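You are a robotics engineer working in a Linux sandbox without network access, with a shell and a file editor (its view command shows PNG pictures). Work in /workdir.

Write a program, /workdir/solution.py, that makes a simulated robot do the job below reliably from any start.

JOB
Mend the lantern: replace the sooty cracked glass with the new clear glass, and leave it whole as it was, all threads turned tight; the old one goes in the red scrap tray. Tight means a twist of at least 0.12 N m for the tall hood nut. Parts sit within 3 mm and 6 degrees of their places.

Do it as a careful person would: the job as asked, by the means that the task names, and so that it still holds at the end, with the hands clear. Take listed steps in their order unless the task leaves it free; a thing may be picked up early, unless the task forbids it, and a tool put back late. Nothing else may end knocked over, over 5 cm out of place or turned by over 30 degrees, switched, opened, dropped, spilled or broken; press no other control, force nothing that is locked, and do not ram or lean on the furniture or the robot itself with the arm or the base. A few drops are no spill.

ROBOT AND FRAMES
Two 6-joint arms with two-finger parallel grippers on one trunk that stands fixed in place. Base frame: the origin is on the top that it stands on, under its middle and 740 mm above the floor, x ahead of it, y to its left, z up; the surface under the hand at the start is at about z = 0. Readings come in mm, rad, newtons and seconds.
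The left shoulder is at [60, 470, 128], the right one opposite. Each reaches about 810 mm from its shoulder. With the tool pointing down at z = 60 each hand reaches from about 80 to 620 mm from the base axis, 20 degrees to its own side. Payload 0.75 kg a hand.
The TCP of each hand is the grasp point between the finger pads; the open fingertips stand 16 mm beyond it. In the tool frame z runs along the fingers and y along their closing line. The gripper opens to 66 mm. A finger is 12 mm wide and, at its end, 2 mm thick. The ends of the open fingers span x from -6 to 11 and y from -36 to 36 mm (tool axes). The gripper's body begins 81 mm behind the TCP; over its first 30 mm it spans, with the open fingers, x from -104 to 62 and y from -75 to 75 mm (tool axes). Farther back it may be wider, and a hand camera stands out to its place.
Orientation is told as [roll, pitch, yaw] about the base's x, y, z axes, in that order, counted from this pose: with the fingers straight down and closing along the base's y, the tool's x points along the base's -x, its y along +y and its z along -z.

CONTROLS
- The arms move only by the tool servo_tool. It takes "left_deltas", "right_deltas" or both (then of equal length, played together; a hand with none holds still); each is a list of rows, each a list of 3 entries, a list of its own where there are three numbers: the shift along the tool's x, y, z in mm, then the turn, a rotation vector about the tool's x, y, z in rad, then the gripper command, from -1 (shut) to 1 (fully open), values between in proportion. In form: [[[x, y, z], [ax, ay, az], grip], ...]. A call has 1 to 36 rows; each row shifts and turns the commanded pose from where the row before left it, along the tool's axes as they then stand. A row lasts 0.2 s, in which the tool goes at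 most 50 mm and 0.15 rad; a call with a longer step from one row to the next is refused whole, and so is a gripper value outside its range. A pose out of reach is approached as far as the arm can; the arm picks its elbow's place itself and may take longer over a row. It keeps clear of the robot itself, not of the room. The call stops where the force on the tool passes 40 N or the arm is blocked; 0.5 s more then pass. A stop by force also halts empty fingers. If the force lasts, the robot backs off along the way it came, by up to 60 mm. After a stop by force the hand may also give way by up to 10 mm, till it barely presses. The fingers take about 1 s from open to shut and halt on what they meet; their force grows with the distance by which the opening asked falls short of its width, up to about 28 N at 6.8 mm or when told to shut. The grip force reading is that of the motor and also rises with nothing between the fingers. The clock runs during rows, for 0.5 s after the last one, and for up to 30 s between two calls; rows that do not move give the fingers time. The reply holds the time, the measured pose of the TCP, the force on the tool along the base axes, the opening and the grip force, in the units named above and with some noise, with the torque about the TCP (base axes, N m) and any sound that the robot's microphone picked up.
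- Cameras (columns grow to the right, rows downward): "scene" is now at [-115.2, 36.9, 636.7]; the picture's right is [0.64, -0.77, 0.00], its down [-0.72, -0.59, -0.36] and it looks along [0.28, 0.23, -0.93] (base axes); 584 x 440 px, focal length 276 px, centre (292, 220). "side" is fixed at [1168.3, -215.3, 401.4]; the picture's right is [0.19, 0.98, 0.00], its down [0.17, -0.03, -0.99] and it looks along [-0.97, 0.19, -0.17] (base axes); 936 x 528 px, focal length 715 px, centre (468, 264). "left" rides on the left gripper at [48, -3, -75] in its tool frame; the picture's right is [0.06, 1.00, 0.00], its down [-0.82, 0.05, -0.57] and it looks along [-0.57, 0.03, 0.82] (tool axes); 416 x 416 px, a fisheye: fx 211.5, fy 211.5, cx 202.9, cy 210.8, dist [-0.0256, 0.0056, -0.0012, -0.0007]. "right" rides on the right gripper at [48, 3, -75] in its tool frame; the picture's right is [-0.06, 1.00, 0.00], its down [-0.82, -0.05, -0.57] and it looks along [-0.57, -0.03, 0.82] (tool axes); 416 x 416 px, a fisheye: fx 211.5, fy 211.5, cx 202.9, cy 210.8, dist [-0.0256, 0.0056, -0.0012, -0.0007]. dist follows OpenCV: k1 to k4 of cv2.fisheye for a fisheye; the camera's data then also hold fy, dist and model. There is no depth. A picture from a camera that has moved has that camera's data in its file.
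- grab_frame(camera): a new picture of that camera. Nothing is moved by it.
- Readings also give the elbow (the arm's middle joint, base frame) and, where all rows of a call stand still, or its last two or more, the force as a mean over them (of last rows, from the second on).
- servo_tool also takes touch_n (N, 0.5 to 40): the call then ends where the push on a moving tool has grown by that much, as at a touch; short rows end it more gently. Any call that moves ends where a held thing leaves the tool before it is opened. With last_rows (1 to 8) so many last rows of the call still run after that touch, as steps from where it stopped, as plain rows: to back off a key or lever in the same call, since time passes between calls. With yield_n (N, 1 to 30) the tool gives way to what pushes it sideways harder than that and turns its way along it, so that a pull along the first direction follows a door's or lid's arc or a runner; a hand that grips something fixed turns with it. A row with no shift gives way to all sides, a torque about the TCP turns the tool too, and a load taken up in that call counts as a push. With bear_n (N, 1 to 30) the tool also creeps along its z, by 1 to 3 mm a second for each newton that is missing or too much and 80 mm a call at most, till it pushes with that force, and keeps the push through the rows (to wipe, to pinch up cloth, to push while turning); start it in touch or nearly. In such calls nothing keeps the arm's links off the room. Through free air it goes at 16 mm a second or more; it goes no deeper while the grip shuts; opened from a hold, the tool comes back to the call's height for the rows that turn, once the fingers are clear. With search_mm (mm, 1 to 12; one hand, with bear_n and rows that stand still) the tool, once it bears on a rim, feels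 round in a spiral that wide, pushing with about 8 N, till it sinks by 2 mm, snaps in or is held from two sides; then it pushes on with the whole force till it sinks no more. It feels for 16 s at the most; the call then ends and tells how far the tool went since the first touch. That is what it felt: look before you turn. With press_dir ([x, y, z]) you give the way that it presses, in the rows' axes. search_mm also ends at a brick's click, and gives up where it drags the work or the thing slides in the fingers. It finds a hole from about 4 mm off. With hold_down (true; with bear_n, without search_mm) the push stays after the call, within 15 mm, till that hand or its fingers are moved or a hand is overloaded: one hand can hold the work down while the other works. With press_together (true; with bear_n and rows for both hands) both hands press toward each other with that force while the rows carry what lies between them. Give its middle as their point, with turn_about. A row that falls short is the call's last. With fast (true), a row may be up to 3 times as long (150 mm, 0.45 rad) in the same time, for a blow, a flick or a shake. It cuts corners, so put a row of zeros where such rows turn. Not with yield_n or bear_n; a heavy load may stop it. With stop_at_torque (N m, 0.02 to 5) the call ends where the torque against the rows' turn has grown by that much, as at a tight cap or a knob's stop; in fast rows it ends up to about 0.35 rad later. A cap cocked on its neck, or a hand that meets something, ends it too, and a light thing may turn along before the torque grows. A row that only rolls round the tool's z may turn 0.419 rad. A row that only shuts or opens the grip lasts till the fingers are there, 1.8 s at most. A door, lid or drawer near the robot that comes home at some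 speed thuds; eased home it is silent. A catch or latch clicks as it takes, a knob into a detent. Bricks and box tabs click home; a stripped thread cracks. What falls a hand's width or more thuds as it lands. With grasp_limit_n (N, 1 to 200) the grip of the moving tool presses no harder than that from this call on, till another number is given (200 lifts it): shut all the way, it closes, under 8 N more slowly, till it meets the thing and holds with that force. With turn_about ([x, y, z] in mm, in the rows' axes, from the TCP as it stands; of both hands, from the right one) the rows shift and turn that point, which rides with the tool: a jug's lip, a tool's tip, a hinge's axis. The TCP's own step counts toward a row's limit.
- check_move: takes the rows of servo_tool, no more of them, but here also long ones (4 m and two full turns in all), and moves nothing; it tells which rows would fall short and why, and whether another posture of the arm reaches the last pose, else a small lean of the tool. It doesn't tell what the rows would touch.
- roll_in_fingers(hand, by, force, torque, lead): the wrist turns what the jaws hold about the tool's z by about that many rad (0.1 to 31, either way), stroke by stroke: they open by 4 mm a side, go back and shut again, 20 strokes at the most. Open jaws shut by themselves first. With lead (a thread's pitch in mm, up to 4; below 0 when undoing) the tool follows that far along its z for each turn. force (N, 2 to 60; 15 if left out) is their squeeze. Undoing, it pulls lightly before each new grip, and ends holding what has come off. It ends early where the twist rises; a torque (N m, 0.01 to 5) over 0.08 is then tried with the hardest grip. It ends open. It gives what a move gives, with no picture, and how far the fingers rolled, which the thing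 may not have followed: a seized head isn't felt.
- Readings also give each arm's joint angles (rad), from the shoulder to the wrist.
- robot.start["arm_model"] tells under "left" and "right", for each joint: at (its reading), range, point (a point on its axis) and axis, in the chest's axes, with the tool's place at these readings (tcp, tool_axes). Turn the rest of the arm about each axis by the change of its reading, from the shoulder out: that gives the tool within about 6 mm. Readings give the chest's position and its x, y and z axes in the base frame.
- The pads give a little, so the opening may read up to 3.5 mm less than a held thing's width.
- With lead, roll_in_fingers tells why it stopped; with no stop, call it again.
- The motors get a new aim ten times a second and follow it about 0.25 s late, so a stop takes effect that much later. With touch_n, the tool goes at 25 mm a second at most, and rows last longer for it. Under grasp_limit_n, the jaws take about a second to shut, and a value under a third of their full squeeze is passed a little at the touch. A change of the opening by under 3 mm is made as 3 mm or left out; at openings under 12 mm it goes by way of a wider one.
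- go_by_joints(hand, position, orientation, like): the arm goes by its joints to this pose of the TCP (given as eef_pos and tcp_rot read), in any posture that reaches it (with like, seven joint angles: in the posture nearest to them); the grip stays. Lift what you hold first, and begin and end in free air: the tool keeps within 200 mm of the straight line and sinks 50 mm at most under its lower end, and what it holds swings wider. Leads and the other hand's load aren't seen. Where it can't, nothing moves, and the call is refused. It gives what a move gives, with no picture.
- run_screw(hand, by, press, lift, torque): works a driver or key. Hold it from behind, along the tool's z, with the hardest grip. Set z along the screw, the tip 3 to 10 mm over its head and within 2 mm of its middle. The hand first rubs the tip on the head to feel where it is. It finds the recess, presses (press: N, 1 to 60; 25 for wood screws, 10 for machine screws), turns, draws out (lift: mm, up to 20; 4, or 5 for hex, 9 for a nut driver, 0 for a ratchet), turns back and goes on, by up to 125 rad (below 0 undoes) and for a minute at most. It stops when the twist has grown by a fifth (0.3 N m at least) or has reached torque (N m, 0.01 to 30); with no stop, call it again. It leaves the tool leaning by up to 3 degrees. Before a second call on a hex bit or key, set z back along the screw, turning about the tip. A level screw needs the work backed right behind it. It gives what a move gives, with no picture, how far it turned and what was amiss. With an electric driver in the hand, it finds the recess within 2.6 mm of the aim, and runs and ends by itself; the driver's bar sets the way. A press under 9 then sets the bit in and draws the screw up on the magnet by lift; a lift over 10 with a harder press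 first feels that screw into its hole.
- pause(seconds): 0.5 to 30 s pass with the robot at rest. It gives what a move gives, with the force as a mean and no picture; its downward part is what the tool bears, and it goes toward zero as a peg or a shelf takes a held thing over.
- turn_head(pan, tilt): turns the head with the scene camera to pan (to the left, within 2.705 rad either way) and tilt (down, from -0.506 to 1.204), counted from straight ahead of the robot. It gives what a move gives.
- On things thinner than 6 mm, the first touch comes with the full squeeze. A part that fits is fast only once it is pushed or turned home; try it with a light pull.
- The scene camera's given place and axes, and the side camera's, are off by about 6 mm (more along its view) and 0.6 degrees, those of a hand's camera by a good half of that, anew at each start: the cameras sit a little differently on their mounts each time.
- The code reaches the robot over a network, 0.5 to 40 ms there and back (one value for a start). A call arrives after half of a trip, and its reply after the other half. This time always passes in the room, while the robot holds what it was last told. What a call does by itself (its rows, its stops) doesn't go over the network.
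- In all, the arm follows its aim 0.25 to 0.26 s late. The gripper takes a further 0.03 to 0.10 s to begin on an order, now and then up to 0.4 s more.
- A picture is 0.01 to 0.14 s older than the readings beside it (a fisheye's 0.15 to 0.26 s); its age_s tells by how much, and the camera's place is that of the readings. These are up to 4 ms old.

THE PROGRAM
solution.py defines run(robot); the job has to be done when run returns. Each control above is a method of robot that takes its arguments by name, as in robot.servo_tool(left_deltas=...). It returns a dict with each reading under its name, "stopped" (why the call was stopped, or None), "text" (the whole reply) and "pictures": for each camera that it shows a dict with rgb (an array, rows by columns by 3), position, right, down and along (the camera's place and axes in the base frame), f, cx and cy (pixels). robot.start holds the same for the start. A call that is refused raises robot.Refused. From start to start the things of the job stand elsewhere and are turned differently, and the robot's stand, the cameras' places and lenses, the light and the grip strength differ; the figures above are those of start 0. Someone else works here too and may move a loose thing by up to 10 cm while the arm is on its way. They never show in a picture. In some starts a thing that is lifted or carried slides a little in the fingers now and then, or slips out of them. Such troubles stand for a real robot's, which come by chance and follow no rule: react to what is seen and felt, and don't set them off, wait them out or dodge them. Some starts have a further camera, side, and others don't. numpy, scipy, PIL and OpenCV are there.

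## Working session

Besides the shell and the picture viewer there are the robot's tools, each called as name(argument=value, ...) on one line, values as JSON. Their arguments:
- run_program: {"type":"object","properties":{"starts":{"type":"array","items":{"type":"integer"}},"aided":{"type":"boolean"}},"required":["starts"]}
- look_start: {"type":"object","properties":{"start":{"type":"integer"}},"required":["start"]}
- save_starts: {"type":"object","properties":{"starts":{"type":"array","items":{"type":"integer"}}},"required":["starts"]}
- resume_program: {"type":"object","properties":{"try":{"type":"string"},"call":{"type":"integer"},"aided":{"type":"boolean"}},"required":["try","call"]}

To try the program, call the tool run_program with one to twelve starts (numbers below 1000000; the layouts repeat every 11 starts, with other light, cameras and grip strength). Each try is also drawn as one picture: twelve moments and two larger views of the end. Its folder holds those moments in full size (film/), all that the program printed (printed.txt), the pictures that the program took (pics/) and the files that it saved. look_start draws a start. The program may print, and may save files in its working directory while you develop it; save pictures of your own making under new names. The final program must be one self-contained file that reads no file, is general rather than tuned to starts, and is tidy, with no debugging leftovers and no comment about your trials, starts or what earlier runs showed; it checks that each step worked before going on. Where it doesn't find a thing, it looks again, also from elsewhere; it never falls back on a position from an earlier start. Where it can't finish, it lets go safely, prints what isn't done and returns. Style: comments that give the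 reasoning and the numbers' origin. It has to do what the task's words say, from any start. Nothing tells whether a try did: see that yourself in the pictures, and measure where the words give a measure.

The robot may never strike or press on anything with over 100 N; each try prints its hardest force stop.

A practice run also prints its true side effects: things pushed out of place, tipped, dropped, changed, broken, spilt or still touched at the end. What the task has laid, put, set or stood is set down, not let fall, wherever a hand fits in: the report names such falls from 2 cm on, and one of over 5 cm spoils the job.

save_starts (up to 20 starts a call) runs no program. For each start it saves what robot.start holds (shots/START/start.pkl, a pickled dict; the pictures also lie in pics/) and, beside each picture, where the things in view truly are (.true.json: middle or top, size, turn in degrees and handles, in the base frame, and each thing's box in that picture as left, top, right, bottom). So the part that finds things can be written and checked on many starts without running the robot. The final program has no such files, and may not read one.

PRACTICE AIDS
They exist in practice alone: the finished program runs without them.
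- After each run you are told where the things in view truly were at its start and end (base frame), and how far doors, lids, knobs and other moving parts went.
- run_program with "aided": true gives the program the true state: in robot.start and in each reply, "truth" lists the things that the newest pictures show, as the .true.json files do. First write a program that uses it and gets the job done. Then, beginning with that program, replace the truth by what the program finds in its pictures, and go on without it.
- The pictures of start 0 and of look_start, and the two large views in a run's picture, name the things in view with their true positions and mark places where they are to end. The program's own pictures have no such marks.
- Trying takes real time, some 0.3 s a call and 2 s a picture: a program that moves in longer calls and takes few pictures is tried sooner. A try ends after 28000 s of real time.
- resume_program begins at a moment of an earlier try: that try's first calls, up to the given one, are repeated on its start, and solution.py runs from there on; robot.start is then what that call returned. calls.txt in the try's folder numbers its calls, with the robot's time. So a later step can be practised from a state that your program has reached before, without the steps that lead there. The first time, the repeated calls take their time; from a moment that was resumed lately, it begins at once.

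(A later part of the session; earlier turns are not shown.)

```bash
cd /workdir && sed -n 1,430p src/60_job.py
```

```text
# ----------------------------------------------------------------------------------------------
# The job.
# ----------------------------------------------------------------------------------------------

TURNS = np.arange(-12, 12) * np.pi / 12     # the ways round in which a thing may be gripped
# How far a thing that stands on its support may be from a near guess: x, y, z, the two tilts, the turn.
STANDING = np.array([3.0, 3.0, 1.0, 0.006, 0.006, 0.05])
UPRIGHT = np.array([3.0, 3.0, 0.7, 0.002, 0.002, 0.05])     # the bare tank's few edges must not tip it
LEANING = np.array([3.0, 3.0, 2.0, 0.08, 0.08, 0.05])
SEATED = np.array([0.7, 0.7, 1.5, 0.004, 0.004, 0.01])
IN_HAND = np.array([1.5, 1.5, 1.5, 0.015, 0.015, 0.015])
LYING = np.array([1.0, 3.0, 3.0, 0.15, 0.01, 0.05])        # its x points down
FALLEN = np.array([3.0, 3.0, 3.0, 0.08, 0.08, 0.05])
ASKEW = np.array([5.0, 5.0, 5.0, 0.06, 0.06, 0.06])
WIDE = (7, 5, 3, 2, 1.5)    # px, the reaches of the search for edges from a poor guess
PADS = pose([0, 0, 8])      # the middle of where the pads hold a thing, in the tool frame
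TIPS = pose([3.5, 0, 9])    # the same for a leaning hand; no corner of a finger is over 11.5 mm from it
# The leans with which a fallen nut is taken and set down.  The outermost two are a quarter turn apart, and
# keep the gripper's body 18 mm over the table.
SWINGS = ((-0.65, 0.92), (0.92, -0.65), (0.0, 0.0), (-0.65, -0.65), (0.45, 0.45), (0.92, 0.92))
# Where the hand looks from in turn: ahead of a thing's last place, beside it, over it, and with the wrist turned.
VIEWS = [(0, 0, 75, 0), (-60, 0, 130, 0), (20, 70, 130, 0.8), (20, -70, 130, -0.8), (70, 0, 130, 0), (-110, 60, 110, 0),
         (-110, -60, 110, 0), (0, 0, 60, 1.5), (90, 120, 190, 0), (90, -120, 190, 0), (-150, 0, 190, 0)]
SURE = 0.6          # the support from which a fit is believed: true ones have 0.7 or more, chance ones under 0.5
SLANT = 0.235       # a nut on its side balances on its head, or slants by this much with its shank's end down
TRAY_FLOOR = 4.0
BRIM = 142.0        # the height of the hood's brim on the lantern
# How far over its seat a part meets what guides it: the seat ring's top for the glass, else the studs' tops.
ENTRY = {GLASS: 5.0, COLLAR: 13.0, HOOD: 10.0, NUT: 7.0}
# How far the hand steps aside (tool axes) for the camera to see the studs past a part that it holds.
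ASIDE = {GLASS: (0, 0, 0), COLLAR: (14, 28, 0), HOOD: (0, 90, 0), NUT: (-18, 0, 0)}
PITCH = 0.8         # of the studs' thread, from the nut's rise per turn
THREAD = 5.2        # the nut's rise at which it comes free; it is then still 1.8 mm down on the stud's tip
TIGHT = 0.12        # N m, as the job asks
HARDEST = 200       # as a grasp limit: none


class Job:
    def __init__(self, robot):
        self.arms = [Arm(robot, "left"), Arm(robot, "right")]
        self.lantern, self.tray, self.board = Thing("lantern", TANK), Thing("tray", TRAY), Thing("board", BOARD)
        self.old, self.new = Thing("old glass", GLASS), Thing("new glass", GLASS, shape=clear_glass_shape())
        self.collar, self.hood = Thing("collar", COLLAR), Thing("hood", HOOD)
        self.nuts = [Thing("first nut", NUT, STUD_X), Thing("second nut", NUT, -STUD_X)]
        self.parts = [self.old, self.new, self.collar, self.hood] + self.nuts
        for part in self.parts:
            part.mounted = part is not self.new
        self.room = Room(robot, self.arms, self.parts + [self.lantern, self.tray, self.board])
        self.main = None        # the arm nearer to the lantern
        self.glimpse = None     # where the last search saw something like what it sought, without being sure

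    # -- what is known

    def shape_of(self, thing):
        if thing is not self.lantern:
            return thing.shape
        # The clear glass hardly shows against the shiny deck, and a part that may be askew counts only as a cover.
        shapes = [(p, p.shape.at(*p.slot()[[0, 2], 3])) for p in self.parts if p.mounted and p is not self.new]
        return Shape(TANK.shape, *[shape if p.seated else shape.blank() for p, shape in shapes])

    def record(self, thing, place):
        """Note where a thing is.  One that looks the same when turned is taken to have turned the least."""
        if thing.kind.period and thing.pose is not None:
            turn = yaw_of(place) - yaw_of(thing.pose)
            place = place @ pose(R=rot_z(wrap(turn, thing.kind.period) - turn))
        thing.pose = place
        for part in self.parts:
            if thing is self.lantern and part.mounted and part.seated:
                part.pose = place @ part.slot()

    def survey(self):
        """Find the lantern, the tray and the board from the head, by their colours."""
        for arm in sorted(self.arms, key=lambda a: -abs(a.tool[1, 3])):
            self.room.stow(arm)
        pictures, wanted = [], [(self.lantern, HOOD, HOOD.seat), (self.tray, TRAY, 25.0), (self.board, BOARD, 8.0)]
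        for pans in ((0.0, 1.3, -1.3), (0.6, 2.2, -2.2, -0.6)):
            pictures += self.room.overview(pans)
            for thing, kind, z in wanted:
                turns = np.arange(0, kind.period, 0.1) if kind is not HOOD else (0.0,)
                score, place = kind.pattern.find(pictures, (0, 0, z), 560, 5.0, turns)
                note('survey', thing.name, score, place[:3, 3], np.degrees(yaw_of(place)))  #D
                if score > 0.45:
                    self.record(thing, upright(place[:2, 3], thing.rest, yaw_of(place)))
            missing = [thing.name for thing, _, _ in wanted if thing.pose is None]
            if not missing:
                break
        else:
            raise Trouble("not found: " + ", ".join(missing))
        self.room.map_table(pictures)
        # The clear glass hardly shows from the head.  It is on or by its board, where the hand will look for it.
        self.new.rest = BOARD.height + GLASS.height
        self.new.pose, self.new.doubt = upright(self.board.pose[:2, 3], self.new.rest), 90.0
        self.main = min(self.arms, key=lambda arm: arm.distance(self.lantern.pose[:3, 3]))

    # -- looking with the hand

    def look(self, arm):
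        """A picture of the hand camera.  What the hand holds is measured in it, and then left out of it."""
        picture = arm.look()
        if arm.load:
            shape, guess = arm.load.shape, arm.tool @ arm.grasp
            fit = locate(picture, shape, guess, IN_HAND, offsets(), (2.5, 1.5))
            other = locate(picture, shape, guess, IN_HAND, offsets(2.0, 1.0, (-2.0, 0.0, 2.0)))
            fit = other if other.support > fit.support + 0.05 else fit
            if fit.support < 0.7:       # it may have slid in the fingers, or swung about the line between them
                swung = [arm.tool @ PADS @ pose(R=rot_y(a)) @ inv(PADS) @ arm.grasp for a in (0, -0.12, 0.12, -0.25, 0.25)]
                trials = offsets(10.0, 1.0, np.arange(-12.0, 5.0, 2.0))
                other = best_of(locate(picture, shape, T, ASKEW, trials, WIDE) for T in swung)
                fit = other if other.support > fit.support + 0.08 else fit
            note('  held', arm.load.name, fit.support, fit.seen, twist(inv(guess) @ fit.place) * DEG, arm.width)  #D
            if fit.support > 0.5:
                change = twist(inv(guess) @ fit.place)
                if norm(change[3:5]) < 0.02:        # no more than a picture's scatter, so the tilt is averaged
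                    change[3:5] *= 0.4
                arm.grasp = arm.grasp @ nudge(change)
            picture.cover_shape(shape, inv(picture.pose) @ arm.tool @ arm.grasp)
        return picture

    def near_fit(self, picture, thing):
        """Fit a thing close to where it was last; the two arms' ideas of a place differ by up to 12 mm."""
        guess, spread, heights = upright(thing.pose[:2, 3], thing.rest, yaw_of(thing.pose)), STANDING, (0.0,)
        if not stands(thing.pose) or abs(picture.pose[2, 2]) < 0.5:     # a hand that leans far is less sure of heights
            guess, spread, heights = thing.pose, FALLEN, np.arange(-6.0, 7.0, 1.5)
        elif thing.kind is GLASS or tilt_of(thing.pose) > 0.06:         # it may stand on the edge of something
            guess, spread = thing.pose, LEANING
        elif thing is self.lantern and not (self.collar.mounted and self.collar.seated):
            spread = UPRIGHT
        turns = (-0.05, 0.0, 0.05) if thing.kind.period else (0.0,)
        return locate(picture, self.shape_of(thing), guess, spread, offsets(13.0, 1.0, heights, turns))

    def own_fit(self, picture, part):
        """Fit a part on the lantern by itself: it has some play there, and a nut has its own height."""
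        fit = locate(picture, part.shape, part.pose, SEATED, offsets(heights=np.arange(-3.0, 7.0)))
        if fit.support < SURE:
            other = self.askew_fit(picture, part, part.pose)
            fit = other if other.support > max(fit.support + 0.15, SURE) else fit
        return fit

    @staticmethod
    def askew_fit(picture, part, seat):
        """Fit a part that may lie beside its seat, or with one side on a stud's top."""
        tilted = [seat] + [seat @ nudge([0, 0, 0, *(0.12 * heading(way)), 0]) for way in TURNS[::6]]
        trials = offsets(10.0, 1.0, np.arange(-2.0, 16.0, 2.0), (-0.1, 0.0, 0.1) if part.kind.period else (0.0,))
        return best_of(locate(picture, part.shape, T, ASKEW, trials, WIDE) for T in tilted)

    def far_fit(self, picture, thing, half=130.0, spread=STANDING, heights=(0.0,)):
        """Search a picture for a thing that may have been moved and turned: by its colour, or else by its rings."""
        shape, kind = self.shape_of(thing), thing.kind
        guess, rings = upright(thing.pose[:2, 3], thing.rest, yaw_of(thing.pose)), shape.rings()
        for twin in self.parts:
            if twin.kind is kind and twin is not thing and twin.pose is not None:
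                picture.cover_shape(kind.shape, inv(picture.pose) @ twin.pose)
        if kind is NUT:
            return self.fallen_fit(picture, thing, half)
        if kind is GLASS:
            spread, heights = LEANING, GLASS.height + np.array([0.0, BOARD.height]) - thing.rest
        if thing is self.lantern and self.hood.mounted and self.hood.seated:
            slot = self.hood.slot()[:3, 3]
            starts = [moved(HOOD.pattern.find([picture], guess[:3, 3] + slot, half, 3.0, heights=heights)[1], -slot)]
        elif kind.pattern:
            turns = (0.0,) if rings.curves else np.arange(0, kind.period, 0.06)
            starts = [kind.pattern.find([picture], guess[:3, 3], half, 2.0, turns, heights)[1]]
        else:
            trials = offsets(half, 2.0, heights)
            to_eye = picture.pose[:3, 3] - (guess @ trials)[:, :3, 3]
            steep = to_eye[:, 2] > 0.7 * norm(to_eye[:, :2])        # seen flat, a ring would fit any straight edge
            starts = [picture.pose @ T for T in search(picture, rings, inv(picture.pose) @ guess, trials[steep], 6)]
        trials = offsets(2.0)
        if kind is GLASS:
            trials = offsets(2.0, 1.0, (-4.0, 0.0, 4.0), tilts=0.09)
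            starts = [pose(T[:3, 3], rot_exp([*tilt, 0])) for T in starts for tilt in disc(0.17, 0.17)]
        elif rings.curves:      # they give its place; the other edges then tell how it is turned
            fits = sorted((locate(picture, rings, T, spread, offsets(4.0), WIDE) for T in starts), key=lambda f: -f.merit)
            trials = offsets(2.0, turns=np.arange(-0.1, 0.11, 0.025))
            starts = [fit.place @ pose(R=rot_z(turn)) for fit in fits[:2] for turn in np.arange(0, kind.period, 0.2)]
        return best_of(locate(picture, shape, T, spread, trials) for T in starts)

    def fallen_fit(self, picture, nut, half):
        """Search the table and the hood's brim for brass, and fit a nut to it: standing, on its head, or on its side."""
        attitudes = [(np.eye(3), STANDING), (rot_y(np.pi), STANDING)]
        attitudes += [(rot_z(turn) @ rot_y(np.pi / 2 - slant), LYING) for turn in TURNS for slant in (0.0, SLANT)]
        floors = [((*nut.pose[:2, 3], 0.0), half)] + [((*self.lantern.pose[:2, 3], BRIM), HOOD.radius)] * self.hood.mounted
        fits = []
        for _ in range(3):
            finds = [(floor[2], *NUT.pattern.find([picture], floor + 18 * UP, within, 2.0)) for floor, within in floors]
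            finds = [find for find in finds if find[1] > 0.15 or not fits]
            for (floor, _, middle), (R, spread) in itertools.product(finds, attitudes):
                guess = middle @ pose(R=R) @ pose(12 * UP)
                guess = moved(guess, (floor - NUT.span(guess)[0]) * UP)
                fits.append(locate(picture, NUT.shape, guess, spread, offsets(10.0, 1.0, (-3.0, 0.0, 4.0))))
            best = max(fits, key=lambda fit: fit.merit * fit.shown)
            if best.support * best.shown > 0.75:
                break
            for _, _, middle in finds:      # other things are yellow too, so the next best patch is tried as well
                picture.cover_shape(Shape().solid(16.0, -15.0, 15.0), inv(picture.pose) @ middle)
        return best

    def sighting(self, picture, thing, half):
        """Look for a thing where it should be, then all round, and note its place.  Gives whether it is there."""
        fit = self.near_fit(picture, thing)
        note('near', thing.name, fit.support, fit.keyed, fit.seen, twist(inv(thing.pose) @ fit.place) * DEG, fit.place[:3, 3])  #D
        if thing.doubt > 10 or not self.sure(fit, thing):
            fit = self.far_fit(picture, thing, half, LEANING if thing.doubt else STANDING)
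            note('far', thing.name, fit.support, fit.keyed, fit.seen, fit.shown, fit.place[:3, 3], fit.place[:3, 2], truth(thing))  #D
            # So wide a search meets more chance fits, and half a nut fits in many ways.
            if not self.sure(fit, thing) or fit.support < SURE + 0.05 or fit.shown < (0.8 if thing.kind is NUT else 0.4):
                self.glimpse = fit.place[:3, 3] if fit.support > 0.45 else None
                return False
            if thing.kind is NUT:
                thing.rest = fit.place[2, 3]
        self.record(thing, fit.place)
        return True

    def seated_sighting(self, picture, part, half):
        """The same for a part on the lantern: first the whole, then the part by itself."""
        if not self.sighting(picture, self.lantern, half):
            return False
        own = self.own_fit(picture, part)
        off = inv(self.place_at(part, self.lantern)) @ own.place
        note('  own', part.name, own.support, own.seen, twist(off) * DEG)  #D
        if own.support > 0.5:
            part.pose, part.rise = own.place, off[2, 3] * (part.kind is NUT)
        return own.support > 0.5 or not part.doubt

    def glass_sighting(self, picture, glass, half):
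        """Tell whether a glass is in its seat ring, or has one side on it: it then leans by 7 degrees, its top 8 mm off.

        The clear glass is too faint for a fit to be believed by itself, so the two cases are weighed against each other.
        """
        if not self.sighting(picture, self.lantern, half):
            return False
        seat, trials = self.place_at(glass, self.lantern), offsets(1.5, 0.75, (-1.5, 0.0, 1.5))
        leaning = [seat @ nudge([*(8.0 * heading(way)), 3.5, *(0.13 * heading(way + np.pi / 2)), 0]) for way in TURNS]
        home = locate(picture, glass.shape, seat, SEATED, trials)
        cocked = best_of(locate(picture, glass.shape, T, IN_HAND, trials) for T in leaning)
        note('  seat', glass.name, home.support, cocked.support, twist(inv(seat) @ home.place) * DEG, twist(inv(seat) @ cocked.place) * DEG)  #D
        if abs(home.support - cocked.support) < 0.08 or max(home.support, cocked.support) < 0.4:
            return False
        glass.pose = best_of([home, cocked]).place
        glass.seated = self.on_seat(glass, glass.pose)
        return True

    def cover_sighting(self, picture, part, half):
        """Tell whether the collar or the hood has gone down over both studs."""
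        fit = self.askew_fit(picture, part, self.place_at(part, self.lantern))
        if fit.support < 0.7 or not self.sure(fit, part):
            fit = best_of([fit, self.far_fit(picture, part, half, LEANING, (0.0, 5.0, 10.0))])
        note('  seat', part.name, fit.support, fit.keyed, twist(inv(self.place_at(part, self.lantern)) @ fit.place) * DEG)  #D
        if not self.sure(fit, part):
            return False
        self.record(part, fit.place)
        # It may have drawn the lantern along.  The hood hides that, but cannot lie so low unless both studs are through.
        under = upright(part.pose[:2, 3], self.lantern.pose[2, 3], yaw_of(part.pose))
        if part is self.collar and not self.on_seat(part, part.pose):
            fit = self.near_fit(picture, self.lantern)
            note('  under', fit.support, fit.keyed, fit.seen, twist(inv(self.lantern.pose) @ fit.place) * DEG)  #D
            under = fit.place if self.sure(fit, self.lantern) else self.lantern.pose
        elif not self.on_seat(part, part.pose, under):
            return True
        self.record(self.lantern, under)
        part.seated = self.on_seat(part, part.pose)
        return True

    def on_seat(self, part, place, lantern=None):
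        """Whether a part at this pose is home.  One that is not is 5 mm or 5 degrees off at the least."""
        off = inv((self.lantern.pose if lantern is None else lantern) @ part.slot(0.0)) @ place
        turned = wrap(yaw_of(off), part.kind.period) if part.kind.period else 0.0
        return bool(norm(off[:2, 3]) < 3.2 and off[2, 3] < 3.0 and tilt_of(off) < 0.06 and abs(turned) < 0.07)

    def spot(self, arm, thing, half=130.0):
        """Take a picture and look for a thing in it.  Gives how far it was from its last place, or None."""
        sighting, before = self.sighting, thing.pose
        if thing.mounted:
            sighting = self.seated_sighting if thing.seated else self.glass_sighting if thing.kind is GLASS else self.cover_sighting
        if not sighting(self.look(arm), thing, half):
            return None
        thing.doubt = 0.0
        return norm(thing.pose[:2, 3] - before[:2, 3])

    @staticmethod
    def sure(fit, thing):
        """Whether to believe a fit.  Its rings alone fit a thing however it is turned, so the other edges must agree."""
        return fit.seen >= 15 and fit.support > SURE and (fit.keyed > 0.38 or not thing.kind.period)

    def viewpoint(self, arm, p, ahead, height, turn=0.0, lean=0.0, aside=0.0):
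        """A tool pose over the point p, drawn back where that is out of reach; None where there is no room."""
        way = arm.azimuth(p)
        out = max(arm.distance(p) + ahead, 175.0)
        for higher, back in sorted(itertools.product((0, 40, 90, 150), (0, 20, 40, 70, 100, 140)), key=sum):
            xy = arm.links.shoulder[:2] + (out - back) * heading(way) + aside * heading(way + np.pi / 2)
            T = pointing_down([*xy, p[2] + height + higher], arm.azimuth(xy) + turn, lean)
            if out - back >= 175 and arm.reaches(T) and self.room.gaps(arm, [arm.cal.readings_for(T)])[0] > 25:
                return T
        return None

    def find(self, arm, thing):
        """Find a thing with the hand camera: from over its last place, else from other sides and higher up."""
        def shows_from(T, half):
            self.glimpse = None
            if T is not None:
                self.room.travel(arm, T)
            return T is not None and self.spot(arm, thing, half) is not None

        self.use(arm)
        whole = self.lantern if thing.mounted else thing
        near = [(0, 0, 45, 0), (0, 0, 45, 1.2)] * (thing.mounted and not thing.seated)
        for ahead, aside, height, turn in near + VIEWS:
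            half = 65.0 + height        # the higher the view, the wider the search
            if shows_from(self.viewpoint(arm, whole.pose[:3, 3], ahead, height + whole.doubt / 2, turn, aside=aside), half):
                return
            if self.glimpse is not None and shows_from(self.viewpoint(arm, self.glimpse, -25, 90, -turn), half):
                return
        raise Trouble("the %s is not to be found" % thing.name)

    def use(self, arm):
        for other in self.arms:
            if other is not arm:
                self.room.stow(other)

    def calibrate(self, arm, mark):
        """Teach an arm its own errors by looking at its fingers, and at one thing from several poses."""
        self.use(arm)
        arm.cal.begin(mark.pose)
        arm.open_to(66)
        # Ahead, height, turn, lean: first from well above, as the arm may be 25 mm off; the leaning view tells
        # the forearm's errors from the wrist's, the turned ones the wrist's from the camera's.
        views = [(-30, 130, 0, 0), (-120, 90, 0, 0.3), (0, 75, 0, 0), (0, 75, 1.3, 0), (0, 75, -1.3, 0), (-60, 120, 0.6, 0),
                 (-70, 90, -0.6, 0.2), (40, 100, 0, -0.15)]
        low = 45 * (mark.rest < 100)        # a flat thing is larger, and fills the picture from farther off
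        for ahead, height, turn, lean in views * 3:
            T = self.viewpoint(arm, mark.pose[:3, 3], ahead, height + low, turn, lean)
            if T is None:
                continue
            self.room.travel(arm, T)
            picture, known = arm.look(at_fingers=True), len(arm.cal.sightings)
            fit = locate(picture, self.shape_of(mark), mark.pose, ASKEW, offsets(6.0, 1.5), WIDE)
            if known < 2 or fit.support < 0.7:
                fit = best_of([fit, self.far_fit(picture, mark, 140.0, ASKEW, np.arange(-28.0, 29.0, 7.0))])
            note('sight', mark.name, fit.support, fit.keyed, fit.seen, twist(inv(mark.pose) @ fit.place) * DEG)  #D
            if not self.sure(fit, mark) or fit.seen < 60:
                continue
            shift = norm(fit.place[:2, 3] - mark.pose[:2, 3])
            self.record(mark, fit.place)
            if not known or shift > (25 if known == 1 else 8):      # more than is left of the arm's error: it was moved
                start = arm.cal.mark()[:2, 3] if not known and shift < 45 else mark.pose[:2, 3]
                arm.cal.begin(upright(start, mark.rest, yaw_of(mark.pose)))
            fit.pose = inv(picture.pose) @ mark.pose
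            worst = arm.cal.saw_mark(arm.q, fit)
            self.record(mark, arm.cal.mark())
            if known >= 2:
                self.room.add_to_map(picture)
            note('  cal', worst, np.degrees(arm.cal.values[:6]), arm.cal.values[6:9], mark.pose[:3, 3])  #D
            if len(arm.cal.sightings) >= 6:
                if worst < 6 and arm.cal.fingers:
                    arm.calibrated = True
                    return
                arm.cal.begin(mark.pose)
        raise Trouble("the %s arm gets no steady view of the %s" % (arm.side, mark.name))

    # -- choosing how to take a thing

    def place_at(self, thing, goal):
        """A thing's pose at a goal, which is the lantern, the tray or a point of the table."""
        if goal is self.lantern:
            return goal.pose @ thing.slot(0.0)
        if goal is self.tray:
            return upright(goal.pose[:2, 3], TRAY_FLOOR + thing.kind.height, yaw_of(goal.pose))
        return upright(goal, thing.kind.height)

    @staticmethod
    def lift(kind, on_lantern):
        """How far a thing is lifted straight up: over the tray's rim, or 10 mm over what it passes on the lantern."""
        if not on_lantern:
            return 35.0
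        return (COLLAR.seat if kind is HOOD else TANK.height) + 10.0 - (kind.seat - kind.height)

    def efforts(self, arm, thing, place, on_lantern, lean, spare=0.0):
        """For each of TURNS, how awkward it is to hold a thing at this place and to lift it clear; inf if impossible.

        spare is the reach that has to be left over.
        """
        kind = thing.kind
        grips = [place @ pointing_down([0, 0, kind.grip_z], turn, lean) for turn in TURNS]
        top, out = self.lift(kind, on_lantern) + 5, spare * heading(arm.azimuth(place[:3, 3]))
        low, high = ([arm.cal.readings_for(moved(T, z * UP)) for T in grips] for z in (-5, top))
        possible = np.array([arm.links.allows(a) and arm.links.allows(b) and arm.reaches(moved(T, [*out, top]))
                             for a, b, T in zip(low, high, grips)])
        skip = [thing, self.other(arm)] + (self.assembly() if on_lantern else [self.tray, self.board] * (kind is GLASS))
        gap = np.minimum(self.room.gaps(arm, low, skip), self.room.gaps(arm, high, skip))
        above = self.room.gaps(arm, [arm.cal.readings_for(moved(T, 110 * UP)) for T in grips], skip)     # the way in
        # On the lantern the fingers close across the line of the studs: the camera then sees both, and beside
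        # the glass the fingers have room for 45 degrees either way.
        across = np.abs(np.sin(TURNS)) * (on_lantern and kind is not NUT)
        effort = np.abs(np.array(low)[:, 5]) + 6 * ramp(np.minimum(gap, above), 35, 8) + 4 * lean + 3 * across
        return np.where(possible & (gap > 8) & (across < (0.72 if kind is GLASS else 2)), effort, np.inf)

    def best_grip(self, arm, thing, goal, source=None):
        """The least effort to take a thing to a goal, and the turn and lean of the grip for it."""
        options, keyed = [], goal is self.lantern and thing.kind.period
        start = (thing.pose, thing.mounted) if source is None else (self.place_at(thing, source), False)
        spare = 18.0 * (thing.kind is GLASS)        # a glass may change hands, and each arm has its own idea of a place
        for lean in (0.0, 0.2, 0.4) if thing.kind is GLASS else (0.0,):     # leaning out adds 40 and 80 mm of reach
            leaving = self.efforts(arm, thing, self.place_at(thing, goal), goal is self.lantern, lean, spare)
            total = self.efforts(arm, thing, *start, lean, spare * (source is not None))
            total += leaving if keyed else leaving.min()
            options.append((total.min(), TURNS[total.argmin()], lean))
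        return min(options)

    def assembly(self):
        return [self.lantern] + [part for part in self.parts if part.mounted]

    def other(self, arm):
        return self.arms[arm is self.arms[0]]

    def handover(self, thing, goal, giver):
        """A place where one arm can leave a thing for the other, or None."""
        options = [(self.best_grip(giver, thing, p)[0] + self.best_grip(self.other(giver), thing, goal, p)[0] + 0.1 * i, i, p)
                   for i, p in zip(range(14), self.room.free_places(thing, self.arms, self.lantern.pose[:3, 3]))]
        return min(options)[2] if options and min(options)[0] < np.inf else None

    def parking(self, arm, thing):
        """A place on the table for a part.  Room is kept for handing over, and for the larger parts to come."""
        middle, kept = self.lantern.pose[:3, 3], []
        if self.other(arm).distance(middle) > 500 and thing.kind is not GLASS:
            kept += [(*p, 60.0) for _, p in zip(range(1), self.room.free_places(self.old, self.arms, middle + [150, 0, 0]))]
        for part in (self.hood, self.collar):
            if part.mounted and part.kind.radius > thing.kind.radius:
                kept += [(*p, 70.0) for _, p in zip(range(1), self.room.free_places(part, [arm], middle, kept))]
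        for spared in (kept, []):
```

```bash
cd /workdir && sed -n 431,700p src/60_job.py
```

```text
            for _, p in zip(range(30), self.room.free_places(thing, [arm], middle, spared)):
                if self.efforts(arm, thing, self.place_at(thing, p), False, 0.0).min() < 1.0:
                    return p
        raise Trouble("there is no room for the %s" % thing.name)

    # -- taking and leaving

    def take(self, arm, thing, goal):
        """Grip a thing that has just been seen, and lift it clear.  Gives whether the hand has it."""
        kind = thing.kind
        if not kind.period and not thing.mounted:       # a round thing's turn counts from the arm's own direction
            thing.pose = thing.pose @ pose(R=rot_z(arm.azimuth(thing.pose[:3, 3]) - yaw_of(thing.pose)))
        effort, turn, lean = self.best_grip(arm, thing, goal)
        note('grip', thing.name, effort, turn, lean)  #D
        if effort == np.inf:
            return False
        grip = pointing_down([0, 0, kind.grip_z], turn, lean)
        arm.open_to(kind.opening)
        if not self.reach_round(arm, thing, lambda: thing.pose @ grip):
            return False
        arm.shut(kind.squeeze)
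        status(arm, 'shut')  #D
        if abs(arm.width - kind.width) > 4:
            self.withdraw(arm, thing)
            return False
        arm.turn, arm.lean_out = turn, lean
        height = self.lift(kind, thing.mounted)
        self.hold(arm, thing)
        arm.go(moved(arm.tool, height * UP), 4.0)
        self.look(arm)
        return True

    @staticmethod
    def clear_of(thing, T, by=12.0):
        """The tool pose T drawn up along a thing till the fingertips are this far over it, and over the studs beside it."""
        top = max(thing.kind.span(thing.pose)[1], TANK.height * thing.mounted)
        axis = thing.pose[:3, 2] if stands(thing.pose) else UP
        return moved(T, axis * max(top + by - apply(T, (0, 0, 16))[2], 0))

    def reach_round(self, arm, thing, grip):
        """Bring the open fingers down round a thing, to the tool pose grip(), with a last look from just above."""
        planned = grip()
        self.room.travel(arm, self.clear_of(thing, planned))
        off = self.spot(arm, thing)
        if off is None or off > 8 or norm(twist(inv(planned) @ grip())[3:]) > 0.25:
            return False
        arm.settle(self.clear_of(thing, grip()), within=1.0, heights=4.0)
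        # First till the fingertips are 10 mm down its side: should they land on it, they press with 20 N at the most.
        for T in [self.clear_of(thing, grip(), -10.0)] + [grip()] * bool(stands(thing.pose)):
            if arm.go(T, 6.0) or arm.tool[2, 3] - T[2, 3] > 6:
                self.withdraw(arm, thing)
                return False
        if stands(thing.pose):
            arm.settle(grip(), PADS[:3, 3], 0.6)
        else:       # the fingertips end so near to what it lies on that they have to feel their way
            arm.lower(grip(), PADS[:3, 3], within=0.8, beyond=0.0)
        return True

    def withdraw(self, arm, thing):
        """Open, and go up till the fingertips are over what they held."""
        if arm.grip == -1:
            arm.open_to(max(thing.kind.opening, arm.width + 11))
        arm.go(self.clear_of(thing, arm.tool, 14.0), 6.0)

    @staticmethod
    def hold(arm, thing):
        """From now on a thing counts as being in the hand."""
        arm.load, arm.grasp = thing, inv(arm.tool) @ thing.pose
        thing.pose, thing.mounted = None, False

    def release(self, arm, goal):
        """From now on what the hand held counts as standing at a goal; the next look has to bear that out."""
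        thing, arm.load = arm.load, None
        thing.pose, thing.mounted, thing.doubt = arm.tool @ arm.grasp, goal is self.lantern, 2.0
        thing.rest, thing.rise = self.place_at(thing, goal)[2, 3], THREAD * (thing.mounted and thing.kind is NUT)
        thing.seated = thing.kind is NUT

    def offer(self, arm, goal, turn, attempt=0):
        """Let what the hand holds down at a goal till it bears.  Gives its height over its place, or None.

        turn is the grip's turn in the frame of that place.
        """
        thing, kind, guided = arm.load, arm.load.kind, goal is self.lantern
        top, entry = self.lift(kind, guided), ENTRY[kind] if guided else 0.0
        # After two misses the aim itself is likely to be off, so it is varied by about the holes' play.
        aside = 0.8 * heading(2.1 * attempt) * (attempt >= 2)

        def tool(height):
            return moved(self.place_at(thing, goal) @ pose(R=rot_z(turn - arm.turn)) @ inv(arm.grasp), [*aside, height])

        if isinstance(goal, Thing) and not any(self.sight_past(arm, goal, lambda: tool(top + 3)) for _ in range(4)):
            return None
        if not (arm.reaches(tool(top)) and arm.reaches(tool(0.0))):
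            return None
        self.room.travel(arm, tool(top))
        if not guided:
            self.look(arm)
        if top > entry + 16:
            arm.settle(tool(top), within=1.0, heights=4.0)
            arm.go(tool(entry + 12), 6.0)
            if guided:
                self.look(arm)
        bottom = apply(arm.grasp, (0, 0, -kind.height))
        height = arm.lower(tool(0.0), bottom, entry, 0.3 if guided else 2.0, STUD_X * bool(guided and kind.period))
        status(arm, 'lowered %.1f' % height)  #D
        return height

    def leave(self, arm, goal):
        """Set what the hand holds down at a goal and let go.  Gives whether it went down all the way."""
        thing, kind, guided = arm.load, arm.load.kind, goal is self.lantern
        for attempt in range(7 if guided else 2):
            efforts = self.efforts(arm, thing, self.place_at(thing, goal), guided, arm.lean_out)
            height = self.offer(arm, goal, arm.turn if guided and kind.period else TURNS[efforts.argmin()], attempt)
            if height is None:
                break
            down = height < 6.0         # away from the lantern the arm's heights are good to 3 mm
            if guided:                  # a part that is held up on one side slides or swings in the fingers
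                self.look(arm)
                place = arm.tool @ arm.grasp
                down = self.on_seat(thing, place, pose([*place[:2, 3], goal.pose[2, 3]], goal.pose[:3, :3]))
                note('  down', down, twist(inv(self.place_at(thing, goal)) @ place) * DEG)  #D
            if down:
                self.release(arm, goal)
                self.withdraw(arm, thing)
                if self.spot(arm, thing) is None:
                    self.find_again(arm, thing)
                note('left', thing.name, thing.pose[:3, 3], thing.seated, truth(thing), truth(self.lantern))  #D
                return True
            arm.go(moved(arm.tool, (self.lift(kind, guided) - height) * UP), 4.0)
            if guided and abs(tilt_of(arm.grasp) - arm.lean_out) > 0.12:
                break
        return False

    def park(self, arm, place=None):
        """Set what the hand holds down on the table."""
        for _ in range(3):
            place = self.parking(arm, arm.load) if place is None else place
            if self.leave(arm, place):
                return
            self.room.bare &= norm(self.room.grid - place) > 50         # something lies there after all
            place = None
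        raise Trouble("the %s cannot be set down" % arm.load.name)

    def sight_past(self, arm, goal, over):
        """Look at a goal past what the hand holds, from beside the tool pose over().  Gives whether it is still there."""
        shift = np.array(ASIDE[arm.load.kind] if goal is self.lantern else (0, 70, 0))
        views = [moved(over(), over()[:3, :3] @ (shift * [1, s, 1]) * [1, 1, 0]) for s in (1, -1)]
        views = [T for T in views if arm.reaches(T)] or [over()]
        if not arm.reaches(views[0]):
            return False
        gaps = self.room.gaps(arm, [arm.cal.readings_for(T) for T in views], self.assembly())
        self.room.travel(arm, views[np.argmax(np.minimum(gaps, 50) - [0.01 * arm.distance(T[:3, 3]) for T in views])])
        off = self.spot(arm, goal)
        if off is None:
            self.find(arm, goal)
        return off is not None and off < 4

    def bring(self, thing, goal=None):
        """Take a thing to the lantern, to the tray, or (with no goal) to a free place on the table."""
        for _ in range(10):
            if self.arrived(thing, goal):
                return
            arm, stop = self.choose_arm(thing, goal) if goal else (self.main, self.parking(self.main, thing))
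            note('bring', thing.name, arm.side, getattr(stop, 'name', stop))  #D
            if not arm.calibrated:
                self.calibrate(arm, min((self.tray, self.board), key=lambda mark: arm.distance(mark.pose[:3, 3])))
            if stop is self.tray:
                self.find(arm, stop)
            self.find(arm, thing)
            if self.take(arm, thing, stop):
                if not isinstance(stop, Thing):
                    self.park(arm, stop)
                elif not self.leave(arm, stop):         # a new grip may do better
                    self.park(arm)
                    if stop is self.lantern and thing is not self.new:
                        self.check_under(arm, thing)
        raise Trouble("the %s does not get to its place" % thing.name)

    def check_under(self, arm, part):
        """A part that does not go on may meet the one under it askew."""
        under = self.parts[self.parts.index(part) - 1]
        under.seated = False
        self.find_again(arm, under)
        self.bring(under, self.lantern)

    def choose_arm(self, thing, goal):
        """The arm for a thing's next move, and where it takes it: to the goal, or to where the other arm takes over."""
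        efforts = [self.best_grip(arm, thing, goal)[0] + 2 * (not arm.calibrated) for arm in self.arms]
        if min(efforts) < np.inf:
            return self.arms[int(np.argmin(efforts))], goal
        giver = min(self.arms, key=lambda arm: arm.distance(thing.pose[:3, 3]))
        stop = self.handover(thing, goal, giver)
        if stop is None:
            raise Trouble("no way is found to get the %s to the %s" % (thing.name, goal.name))
        return giver, stop

    def arrived(self, thing, goal):
        """Whether a thing was last seen at its goal: home on the lantern, or upright and clear of the tray's walls."""
        if goal is self.tray:
            off = apply(inv(self.place_at(thing, goal)), thing.pose[:3, 3])
            return np.all(np.abs(off) < [34, 24, 8]) and tilt_of(thing.pose) < 0.1
        return thing.mounted and thing.seated if goal is self.lantern else not thing.mounted

    def find_again(self, arm, thing):
        """Find a thing that was let go: on the lantern if it was there, else on the table below."""
        last = thing.pose
        if thing.mounted:
            with contextlib.suppress(Trouble):
                return self.find(arm, thing)
            thing.rest, thing.pose = thing.kind.height, upright(last[:2, 3], thing.kind.height, yaw_of(last))
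            thing.mounted, thing.doubt = False, 30.0
        self.find(arm, thing)

    def recover(self):
        """Find again what has slipped out of a hand."""
        arm = next(arm for arm in self.arms if arm.load)
        thing, last = arm.load, arm.tool @ arm.grasp
        note('SLIP', thing.name, last[:3, 3])  #D
        over_seat = norm(last[:2, 3] - self.place_at(thing, self.lantern)[:2, 3]) < 25
        goal = self.lantern if over_seat else last[:2, 3]
        self.release(arm, goal)
        thing.pose = self.place_at(thing, goal) if over_seat else upright(goal, thing.rest, yaw_of(last))
        thing.doubt = 5.0 if over_seat else 30.0
        arm.go(moved(arm.tool, 30 * UP), 6.0)       # before they open: the shut fingers may be inside a tube
        arm.open_to(thing.kind.opening)
        self.find_again(arm, thing)
        note('found', thing.name, thing.pose[:3, 3], truth(thing))  #D

    # -- the nuts.  The wrist turns them in strokes; a roll above 0 turns a nut down.

    def sweep(self, arm, nut):
        """The least and the greatest yaw between which the hand can turn freely over a nut."""
        p = self.place_at(nut, self.lantern)[:3, 3] + NUT.grip_z * UP
        yaws = arm.azimuth(p) + np.linspace(-2.7, 2.7, 37)      # the wrist's range, less its reading's error
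        free = self.room.gaps(arm, [arm.cal.readings_for(pointing_down(p, yaw)) for yaw in yaws], self.assembly() + [nut]) > 15
        runs = [[yaw for yaw, _ in run] for clear, run in itertools.groupby(zip(yaws, free), key=lambda pair: pair[1]) if clear]
        longest = max(runs, key=len, default=[])
        if len(longest) < 6:
            raise Trouble("there is no room to turn the " + nut.name)
        return longest[0], longest[-1]

    def grip_nut(self, arm, nut, way, squeeze):
        """Shut the fingers squarely on a nut on its stud, for a stroke down (way 1) or up (-1).  Gives the stroke's angle."""
        def grip():
            return pointing_down(nut.pose[:3, 3] + NUT.grip_z * UP, yaws[way > 0])

        for _ in range(6):
            if arm.grip == -1:          # still shut on it from the last stroke
                yaws = self.sweep(arm, nut)
                arm.open_to(NUT.opening)
                arm.roll(arm.links.sign * (arm.cal.readings_for(grip())[5] - arm.q[5]))
            else:
                self.find(arm, nut)
                arm.open_to(NUT.opening)
                yaws = self.sweep(arm, nut)
                if not self.reach_round(arm, nut, grip):
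                    continue
            # A few newtons sideways shift the whole lantern, so every stroke starts from a new look.
            if self.spot(arm, nut) is not None and norm(arm.miss(grip(), PADS[:3, 3])[0][:2]) < 6:
                arm.settle(grip(), PADS[:3, 3], 0.45)
                miss = norm(arm.miss(grip(), PADS[:3, 3])[0][:2])  #D
                arm.shut(squeeze)
                note('gripped', nut.name, 'miss', miss, 'rise', nut.rise, 'w', arm.width, truth(nut), truth(self.lantern))  #D
                if abs(arm.width - NUT.width) < 4:
                    return yaws[1] - yaws[0]
            self.withdraw(arm, nut)
        raise Trouble("the %s cannot be gripped" % nut.name)

    def held_rise(self, arm):
        """How far the nut in the hand is over its seat, by a new picture in which the lantern may be tipped."""
```

```bash
cd /workdir && sed -n 701,960p src/60_job.py
```

```text
        picture = self.look(arm)
        fit = locate(picture, self.shape_of(self.lantern), self.lantern.pose, LEANING, offsets(8.0, 1.0, (0.0, 2.0, 4.0)), WIDE)
        lantern = fit.place if fit.support > 0.5 else self.lantern.pose
        rise = (inv(lantern @ arm.load.slot(0.0)) @ arm.tool @ arm.grasp)[2, 3]
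        note('held rise', rise, fit.support, fit.seen, fit.place[2, 3], np.degrees(tilt_of(fit.place)), truth(arm.load))  #D
        return rise

    def comes_away(self, arm):
        """Try the nut in the hand with a light pull.  One that is fast is left on its stud, still gripped.

        A free nut rises from the hood as far as the hand does.  On a fast one the fingers slide, or the lantern tips.
        """
        nut, before, z = arm.load, self.held_rise(arm), arm.tool[2, 3]
        for height in (6.0, 11.0):      # the longer pull only if the short one leaves a doubt
            for _ in range(4):
                if arm.tool[2, 3] < z + height - 1.5:
                    arm.go(moved(arm.tool, (z + height - arm.tool[2, 3]) * UP), 2.0)
            lifted = arm.tool[2, 3] - z
            share = (self.held_rise(arm) - before) / max(lifted, 3.0)
            if not 0.3 < share < 0.8:
                break
        if share > 0.6:
            return True
        arm.go(moved(arm.tool, -lifted * UP), 2.0)
        self.release(arm, self.lantern)
        nut.rise, nut.doubt = before, 0.0
        nut.pose = self.lantern.pose @ nut.slot()
        return False

    def hold_nut(self, arm, nut):
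        """Count the gripped nut as being in the hand."""
        arm.turn, arm.lean_out = wrap(yaw_of(arm.tool @ pose(R=FINGERS_DOWN)) - yaw_of(nut.pose)), 0.0
        self.hold(arm, nut)

    def take_off(self, nut):
        """Turn a nut off its stud and stand it on the table."""
        arm, turned = self.main, 0.0
        if nut.mounted and nut.rise < 1.5:
            # A tight nut lets go within 0.7 rad.  Pressed down meanwhile, the lantern does not turn along.
            self.grip_nut(arm, nut, -1, HARDEST)
            arm.roll(-0.7, 0.1, bear_n=6)
            status(arm, 'broke')  #D
        while nut.mounted:
            angle = self.grip_nut(arm, nut, -1, NUT.squeeze)
            arm.roll(-angle)
            turned += PITCH * angle / (2 * np.pi)
            # The fingers must not open on a free nut, so the pulls begin early: its rise is measured to about 0.3 mm.
            if max(nut.rise + PITCH * angle / (2 * np.pi), turned - 1.0) > THREAD - 0.6:
                self.hold_nut(arm, nut)
                if self.comes_away(arm):
                    arm.go(moved(arm.tool, 12 * UP), 4.0)
                    self.park(arm)
                elif turned > 3 * THREAD:
                    raise Trouble("the %s does not come off" % nut.name)
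        self.rescue(nut)

    def set_on(self, nut):
        """Set a nut on its stud and give it a first stroke, till a pull shows that its thread has taken."""
        arm = self.main
        for attempt in range(12):
            if not arm.load:
                self.find(arm, nut)
                self.rescue(nut)
            if nut.mounted:             # it has slipped on to its stud
                angle = self.grip_nut(arm, nut, 1, NUT.squeeze)
                self.hold_nut(arm, nut)
            else:
                if not arm.load and not self.take(arm, nut, self.lantern):
                    continue
                low, high = self.sweep(arm, nut)
                angle = high - low
                if self.offer(arm, self.lantern, high - yaw_of(self.lantern.pose), attempt) is None:
                    continue
            if self.held_rise(arm) < (THREAD + ENTRY[NUT]) / 2:         # else it stands on the stud's top
                arm.roll(angle)
            if not self.comes_away(arm):
                return
            arm.go(moved(arm.tool, 6 * UP), 4.0)
            if attempt % 4 == 3:        # a new grip may do better
                self.park(arm)
        raise Trouble("the thread of the %s does not take" % nut.name)

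    def tighten(self, nut):
        """Run a nut down and turn it tight.

        Its twist rises over the last radian.  At about 0.18 N m the lantern turns along on the table, which spares the
        thread.  A twist that the nut bears for some seconds is proof of its tightness, since it would give way else.
        """
        arm, idle, twists = self.main, [], []
        for _ in range(40):
            angle = self.grip_nut(arm, nut, 1, NUT.squeeze)
            if nut.rise > 1.6:          # a stroke's 0.7 mm, and twice the error of the measured rise
                if not arm.roll(angle, stop_at_torque=0.1):
                    idle.append(arm.steady_twist(3))
                continue
            arm.shut(HARDEST)
            arm.go(moved(arm.tool, -4.0 * UP), 2.0)     # some 8 N down, so that the lantern holds on to the table
            friction = np.clip(np.median(idle or [0.03]), 0.0, 0.05)       # the wrist's own, as a free nut shows it
            while angle > 0.3:
                step = 0.05 if max(twists[-2:], default=0) > 0.05 else 0.25
                arm.roll(step)
                angle -= step
                twists.append((arm.steady_twist() if arm.twisting > friction + 0.04 else arm.twisting) - friction)
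                note('twist %.3f' % twists[-1], 'friction %.3f' % friction, step)  #D
                # Aim a quarter over what is asked; settle for less only when the lantern has begun to follow.
                if np.mean(twists[-3:]) > 1.25 * TIGHT or sum(t > 1.08 * TIGHT for t in twists) >= 7:
                    self.withdraw(arm, nut)
                    self.find(arm, nut)
                    note('TIGHT', nut.name, nut.rise, truth(nut), truth(self.lantern))  #D
                    if nut.rise > 2.0:
                        raise Trouble("the %s has stuck above its seat" % nut.name)
                    return
            if sum(t > 0.7 * TIGHT for t in twists) > 20:
                break
        raise Trouble("the %s does not get tight" % nut.name)

    # -- a nut that has fallen

    @staticmethod
    def loose_grip(place, turn, lean):
        """The tool pose that grips a nut anywhere.  For one on its side, the turn counts from its axis."""
        lying = tilt_of(place) > 0.8
        handle = apply(place, (0, 0, -15.0 if lying and abs(np.sin(turn)) > 0.5 else -6.0))     # end to end, or by its head
        handle[2] = max(handle[2], NUT.span(place)[0] + 11.5)
        return pointing_down(handle, turn + bearing(place[:3, 2]) * lying, lean) @ inv(TIPS)

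    def strain(self, arm, nut, T):
        """How awkward it is to have the tool at T and to lift it from there; inf if impossible."""
        joints = [arm.cal.readings_for(moved(T, z * UP)) for z in (3.0, 45.0)]
        if not all(arm.links.allows(q) for q in joints) or not np.min(SWINGS) - 0.06 < -np.arcsin(T[2, 0]) < np.max(SWINGS) + 0.06:
            return np.inf
        gap = self.room.gaps(arm, joints, [nut]).min()
        return abs(joints[0][5]) / 2 + 6 * ramp(gap, 30, 2) if gap > 2 else np.inf

    def best_swing(self, arm, nut, place):
        """The least effort to get a nut at this place nearer to upright, and the turn and the two leans for it."""
        options = []
        for turn, (lean, after) in itertools.product(TURNS[::6] if tilt_of(place) > 0.8 else TURNS[::2], SWINGS):
            T = self.loose_grip(place, turn, lean)
            gain = (self.loose_grip(place, turn, after) @ inv(T) @ place)[2, 2] - place[2, 2]
            if gain > -0.5:     # a hand that leans forward has its camera low, and sees the nut less well
                options.append((self.strain(arm, nut, T) + 5 * (1 - gain) + 1.5 * max(lean, 0), turn, lean, after))
        return min(options)

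    @staticmethod
    def laid(arm, xy, yaw, lean):
        """The pose in which the nut in the hand rests on the table, with the tool at about this yaw and lean."""
        R = (pointing_down((0, 0, 0), yaw, lean) @ arm.grasp)[:3, :3]
        axis = UP * R[2, 2] if abs(R[2, 2]) > 0.7 else np.r_[R[:2, 2], np.clip(R[2, 2], 0, SLANT)]
        place = pose([*xy, 0], rot_exp(np.cross(R[:, 2], axis / norm(axis))) @ R)
        return moved(place, -NUT.span(place)[0] * UP)

    def lay_down(self, arm, lean):
        """Set the nut in the hand down with this lean, at a place and heading from which it is easy to take again."""
        nut, options = arm.load, []
        for i, xy in zip(range(15), self.room.free_places(nut, [arm], arm.tool[:3, 3])):
            for yaw in TURNS[::2]:
                place = self.laid(arm, xy, yaw, lean)
                effort = self.strain(arm, nut, place @ inv(arm.grasp))
                if effort < np.inf:
                    options.append((effort + (0 if stands(place) else self.best_swing(arm, nut, place)[0]), i, yaw, xy))
            if options and min(options)[0] < 2.5:
                break
        if not options:
            raise Trouble("there is no room for the %s" % nut.name)
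        _, _, yaw, xy = min(options)
        self.room.travel(arm, moved(self.laid(arm, xy, yaw, lean) @ inv(arm.grasp), 20 * UP))
        self.look(arm)
        height = arm.lower(self.laid(arm, xy, yaw, lean) @ inv(arm.grasp), TIPS[:3, 3], within=2.0)
        status(arm, 'laid %.1f' % height)  #D
        self.release(arm, xy)
        nut.doubt = 12.0        # it may roll or topple
        self.withdraw(arm, nut)

    def rescue(self, nut):
        """See to it that a loose nut stands on the table where the hand can take it; a quarter turn at a time rights it."""
        arm = self.main
        for _ in range(8):
            if nut.mounted or (stands(nut.pose) and nut.pose[2, 3] < BRIM
                               and self.efforts(arm, nut, nut.pose, False, 0.0).min() < np.inf):
                return
            arm.open_to(NUT.height + 12)
            effort, turn, lean, after = self.best_swing(arm, nut, nut.pose)
            note('rescue', nut.name, nut.pose[:3, 3], nut.pose[:3, 2], effort, turn, lean, after, truth(nut))  #D
            if effort < np.inf and self.reach_round(arm, nut, lambda: self.loose_grip(nut.pose, turn, lean)):
                arm.shut(NUT.squeeze)
                status(arm, 'shut')  #D
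                if NUT.width - 4 < arm.width < NUT.height + 4:
                    self.hold_nut(arm, nut)
                    arm.go(moved(arm.tool, 25 * UP), 4.0)
                    self.look(arm)
                    self.lay_down(arm, after)
                else:
                    self.withdraw(arm, nut)
            self.find(arm, nut)
        raise Trouble("the fallen %s cannot be stood up" % nut.name)

    # -- the whole

    def steps(self):
        """What is to be done, in order.  A step that is begun again takes up from the state that it finds."""
        yield "find the things", self.survey
        yield "look the lantern over", lambda: self.calibrate(self.main, self.lantern)
        for nut in self.nuts:
            yield "take off the " + nut.name, functools.partial(self.take_off, nut)
        for part in (self.hood, self.collar):
            yield "take off the " + part.name, functools.partial(self.bring, part)
        yield "put the old glass in the tray", functools.partial(self.bring, self.old, self.tray)
        for part in (self.new, self.collar, self.hood):
            yield "put on the " + part.name, functools.partial(self.bring, part, self.lantern)
        for nut in self.nuts:
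            yield "put on the " + nut.name, functools.partial(self.set_on, nut)
            yield "tighten the " + nut.name, functools.partial(self.tighten, nut)
        yield "take the hands away", lambda: self.room.stow(self.main)

    def do(self, step):
        for _ in range(6):
            try:
                return step()
            except Slip:
                self.recover()
        raise Trouble("things keep slipping out of the fingers")

    def let_go(self):
        """Leave the work safely: what is held goes on the table, and the open hands draw back."""
        for arm in self.arms:
            with contextlib.suppress(Trouble, Slip, arm.robot.Refused):
                if arm.load:
                    self.park(arm)
            with contextlib.suppress(Trouble, Slip, arm.robot.Refused):
                if arm.load:            # no free place is in reach: down where it is, till it bears
                    drop = arm.load.kind.span(arm.tool @ arm.grasp)[0]
                    arm.lower(moved(arm.tool, -drop * UP), PADS[:3, 3], within=5.0)
            arm.load = None
            with contextlib.suppress(Trouble, arm.robot.Refused):
                if arm.grip == -1:
                    arm.open_to(min(arm.width + 12, 66))
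                    arm.go(moved(arm.tool, 35 * UP), 6.0)
                self.room.stow(arm)


def run(robot):
    job = Job(robot)
    steps = list(job.steps())
    for i, (_, step) in enumerate(steps):
        try:
            job.do(step)
        except (Trouble, robot.Refused) as trouble:
            job.let_go()
            print("Stopped: %s.  Not done: %s." % (trouble, "; ".join(name for name, _ in steps[i:])))
            return
    print("The lantern is mended, both nuts are tight, and the old glass is in the tray.")
```

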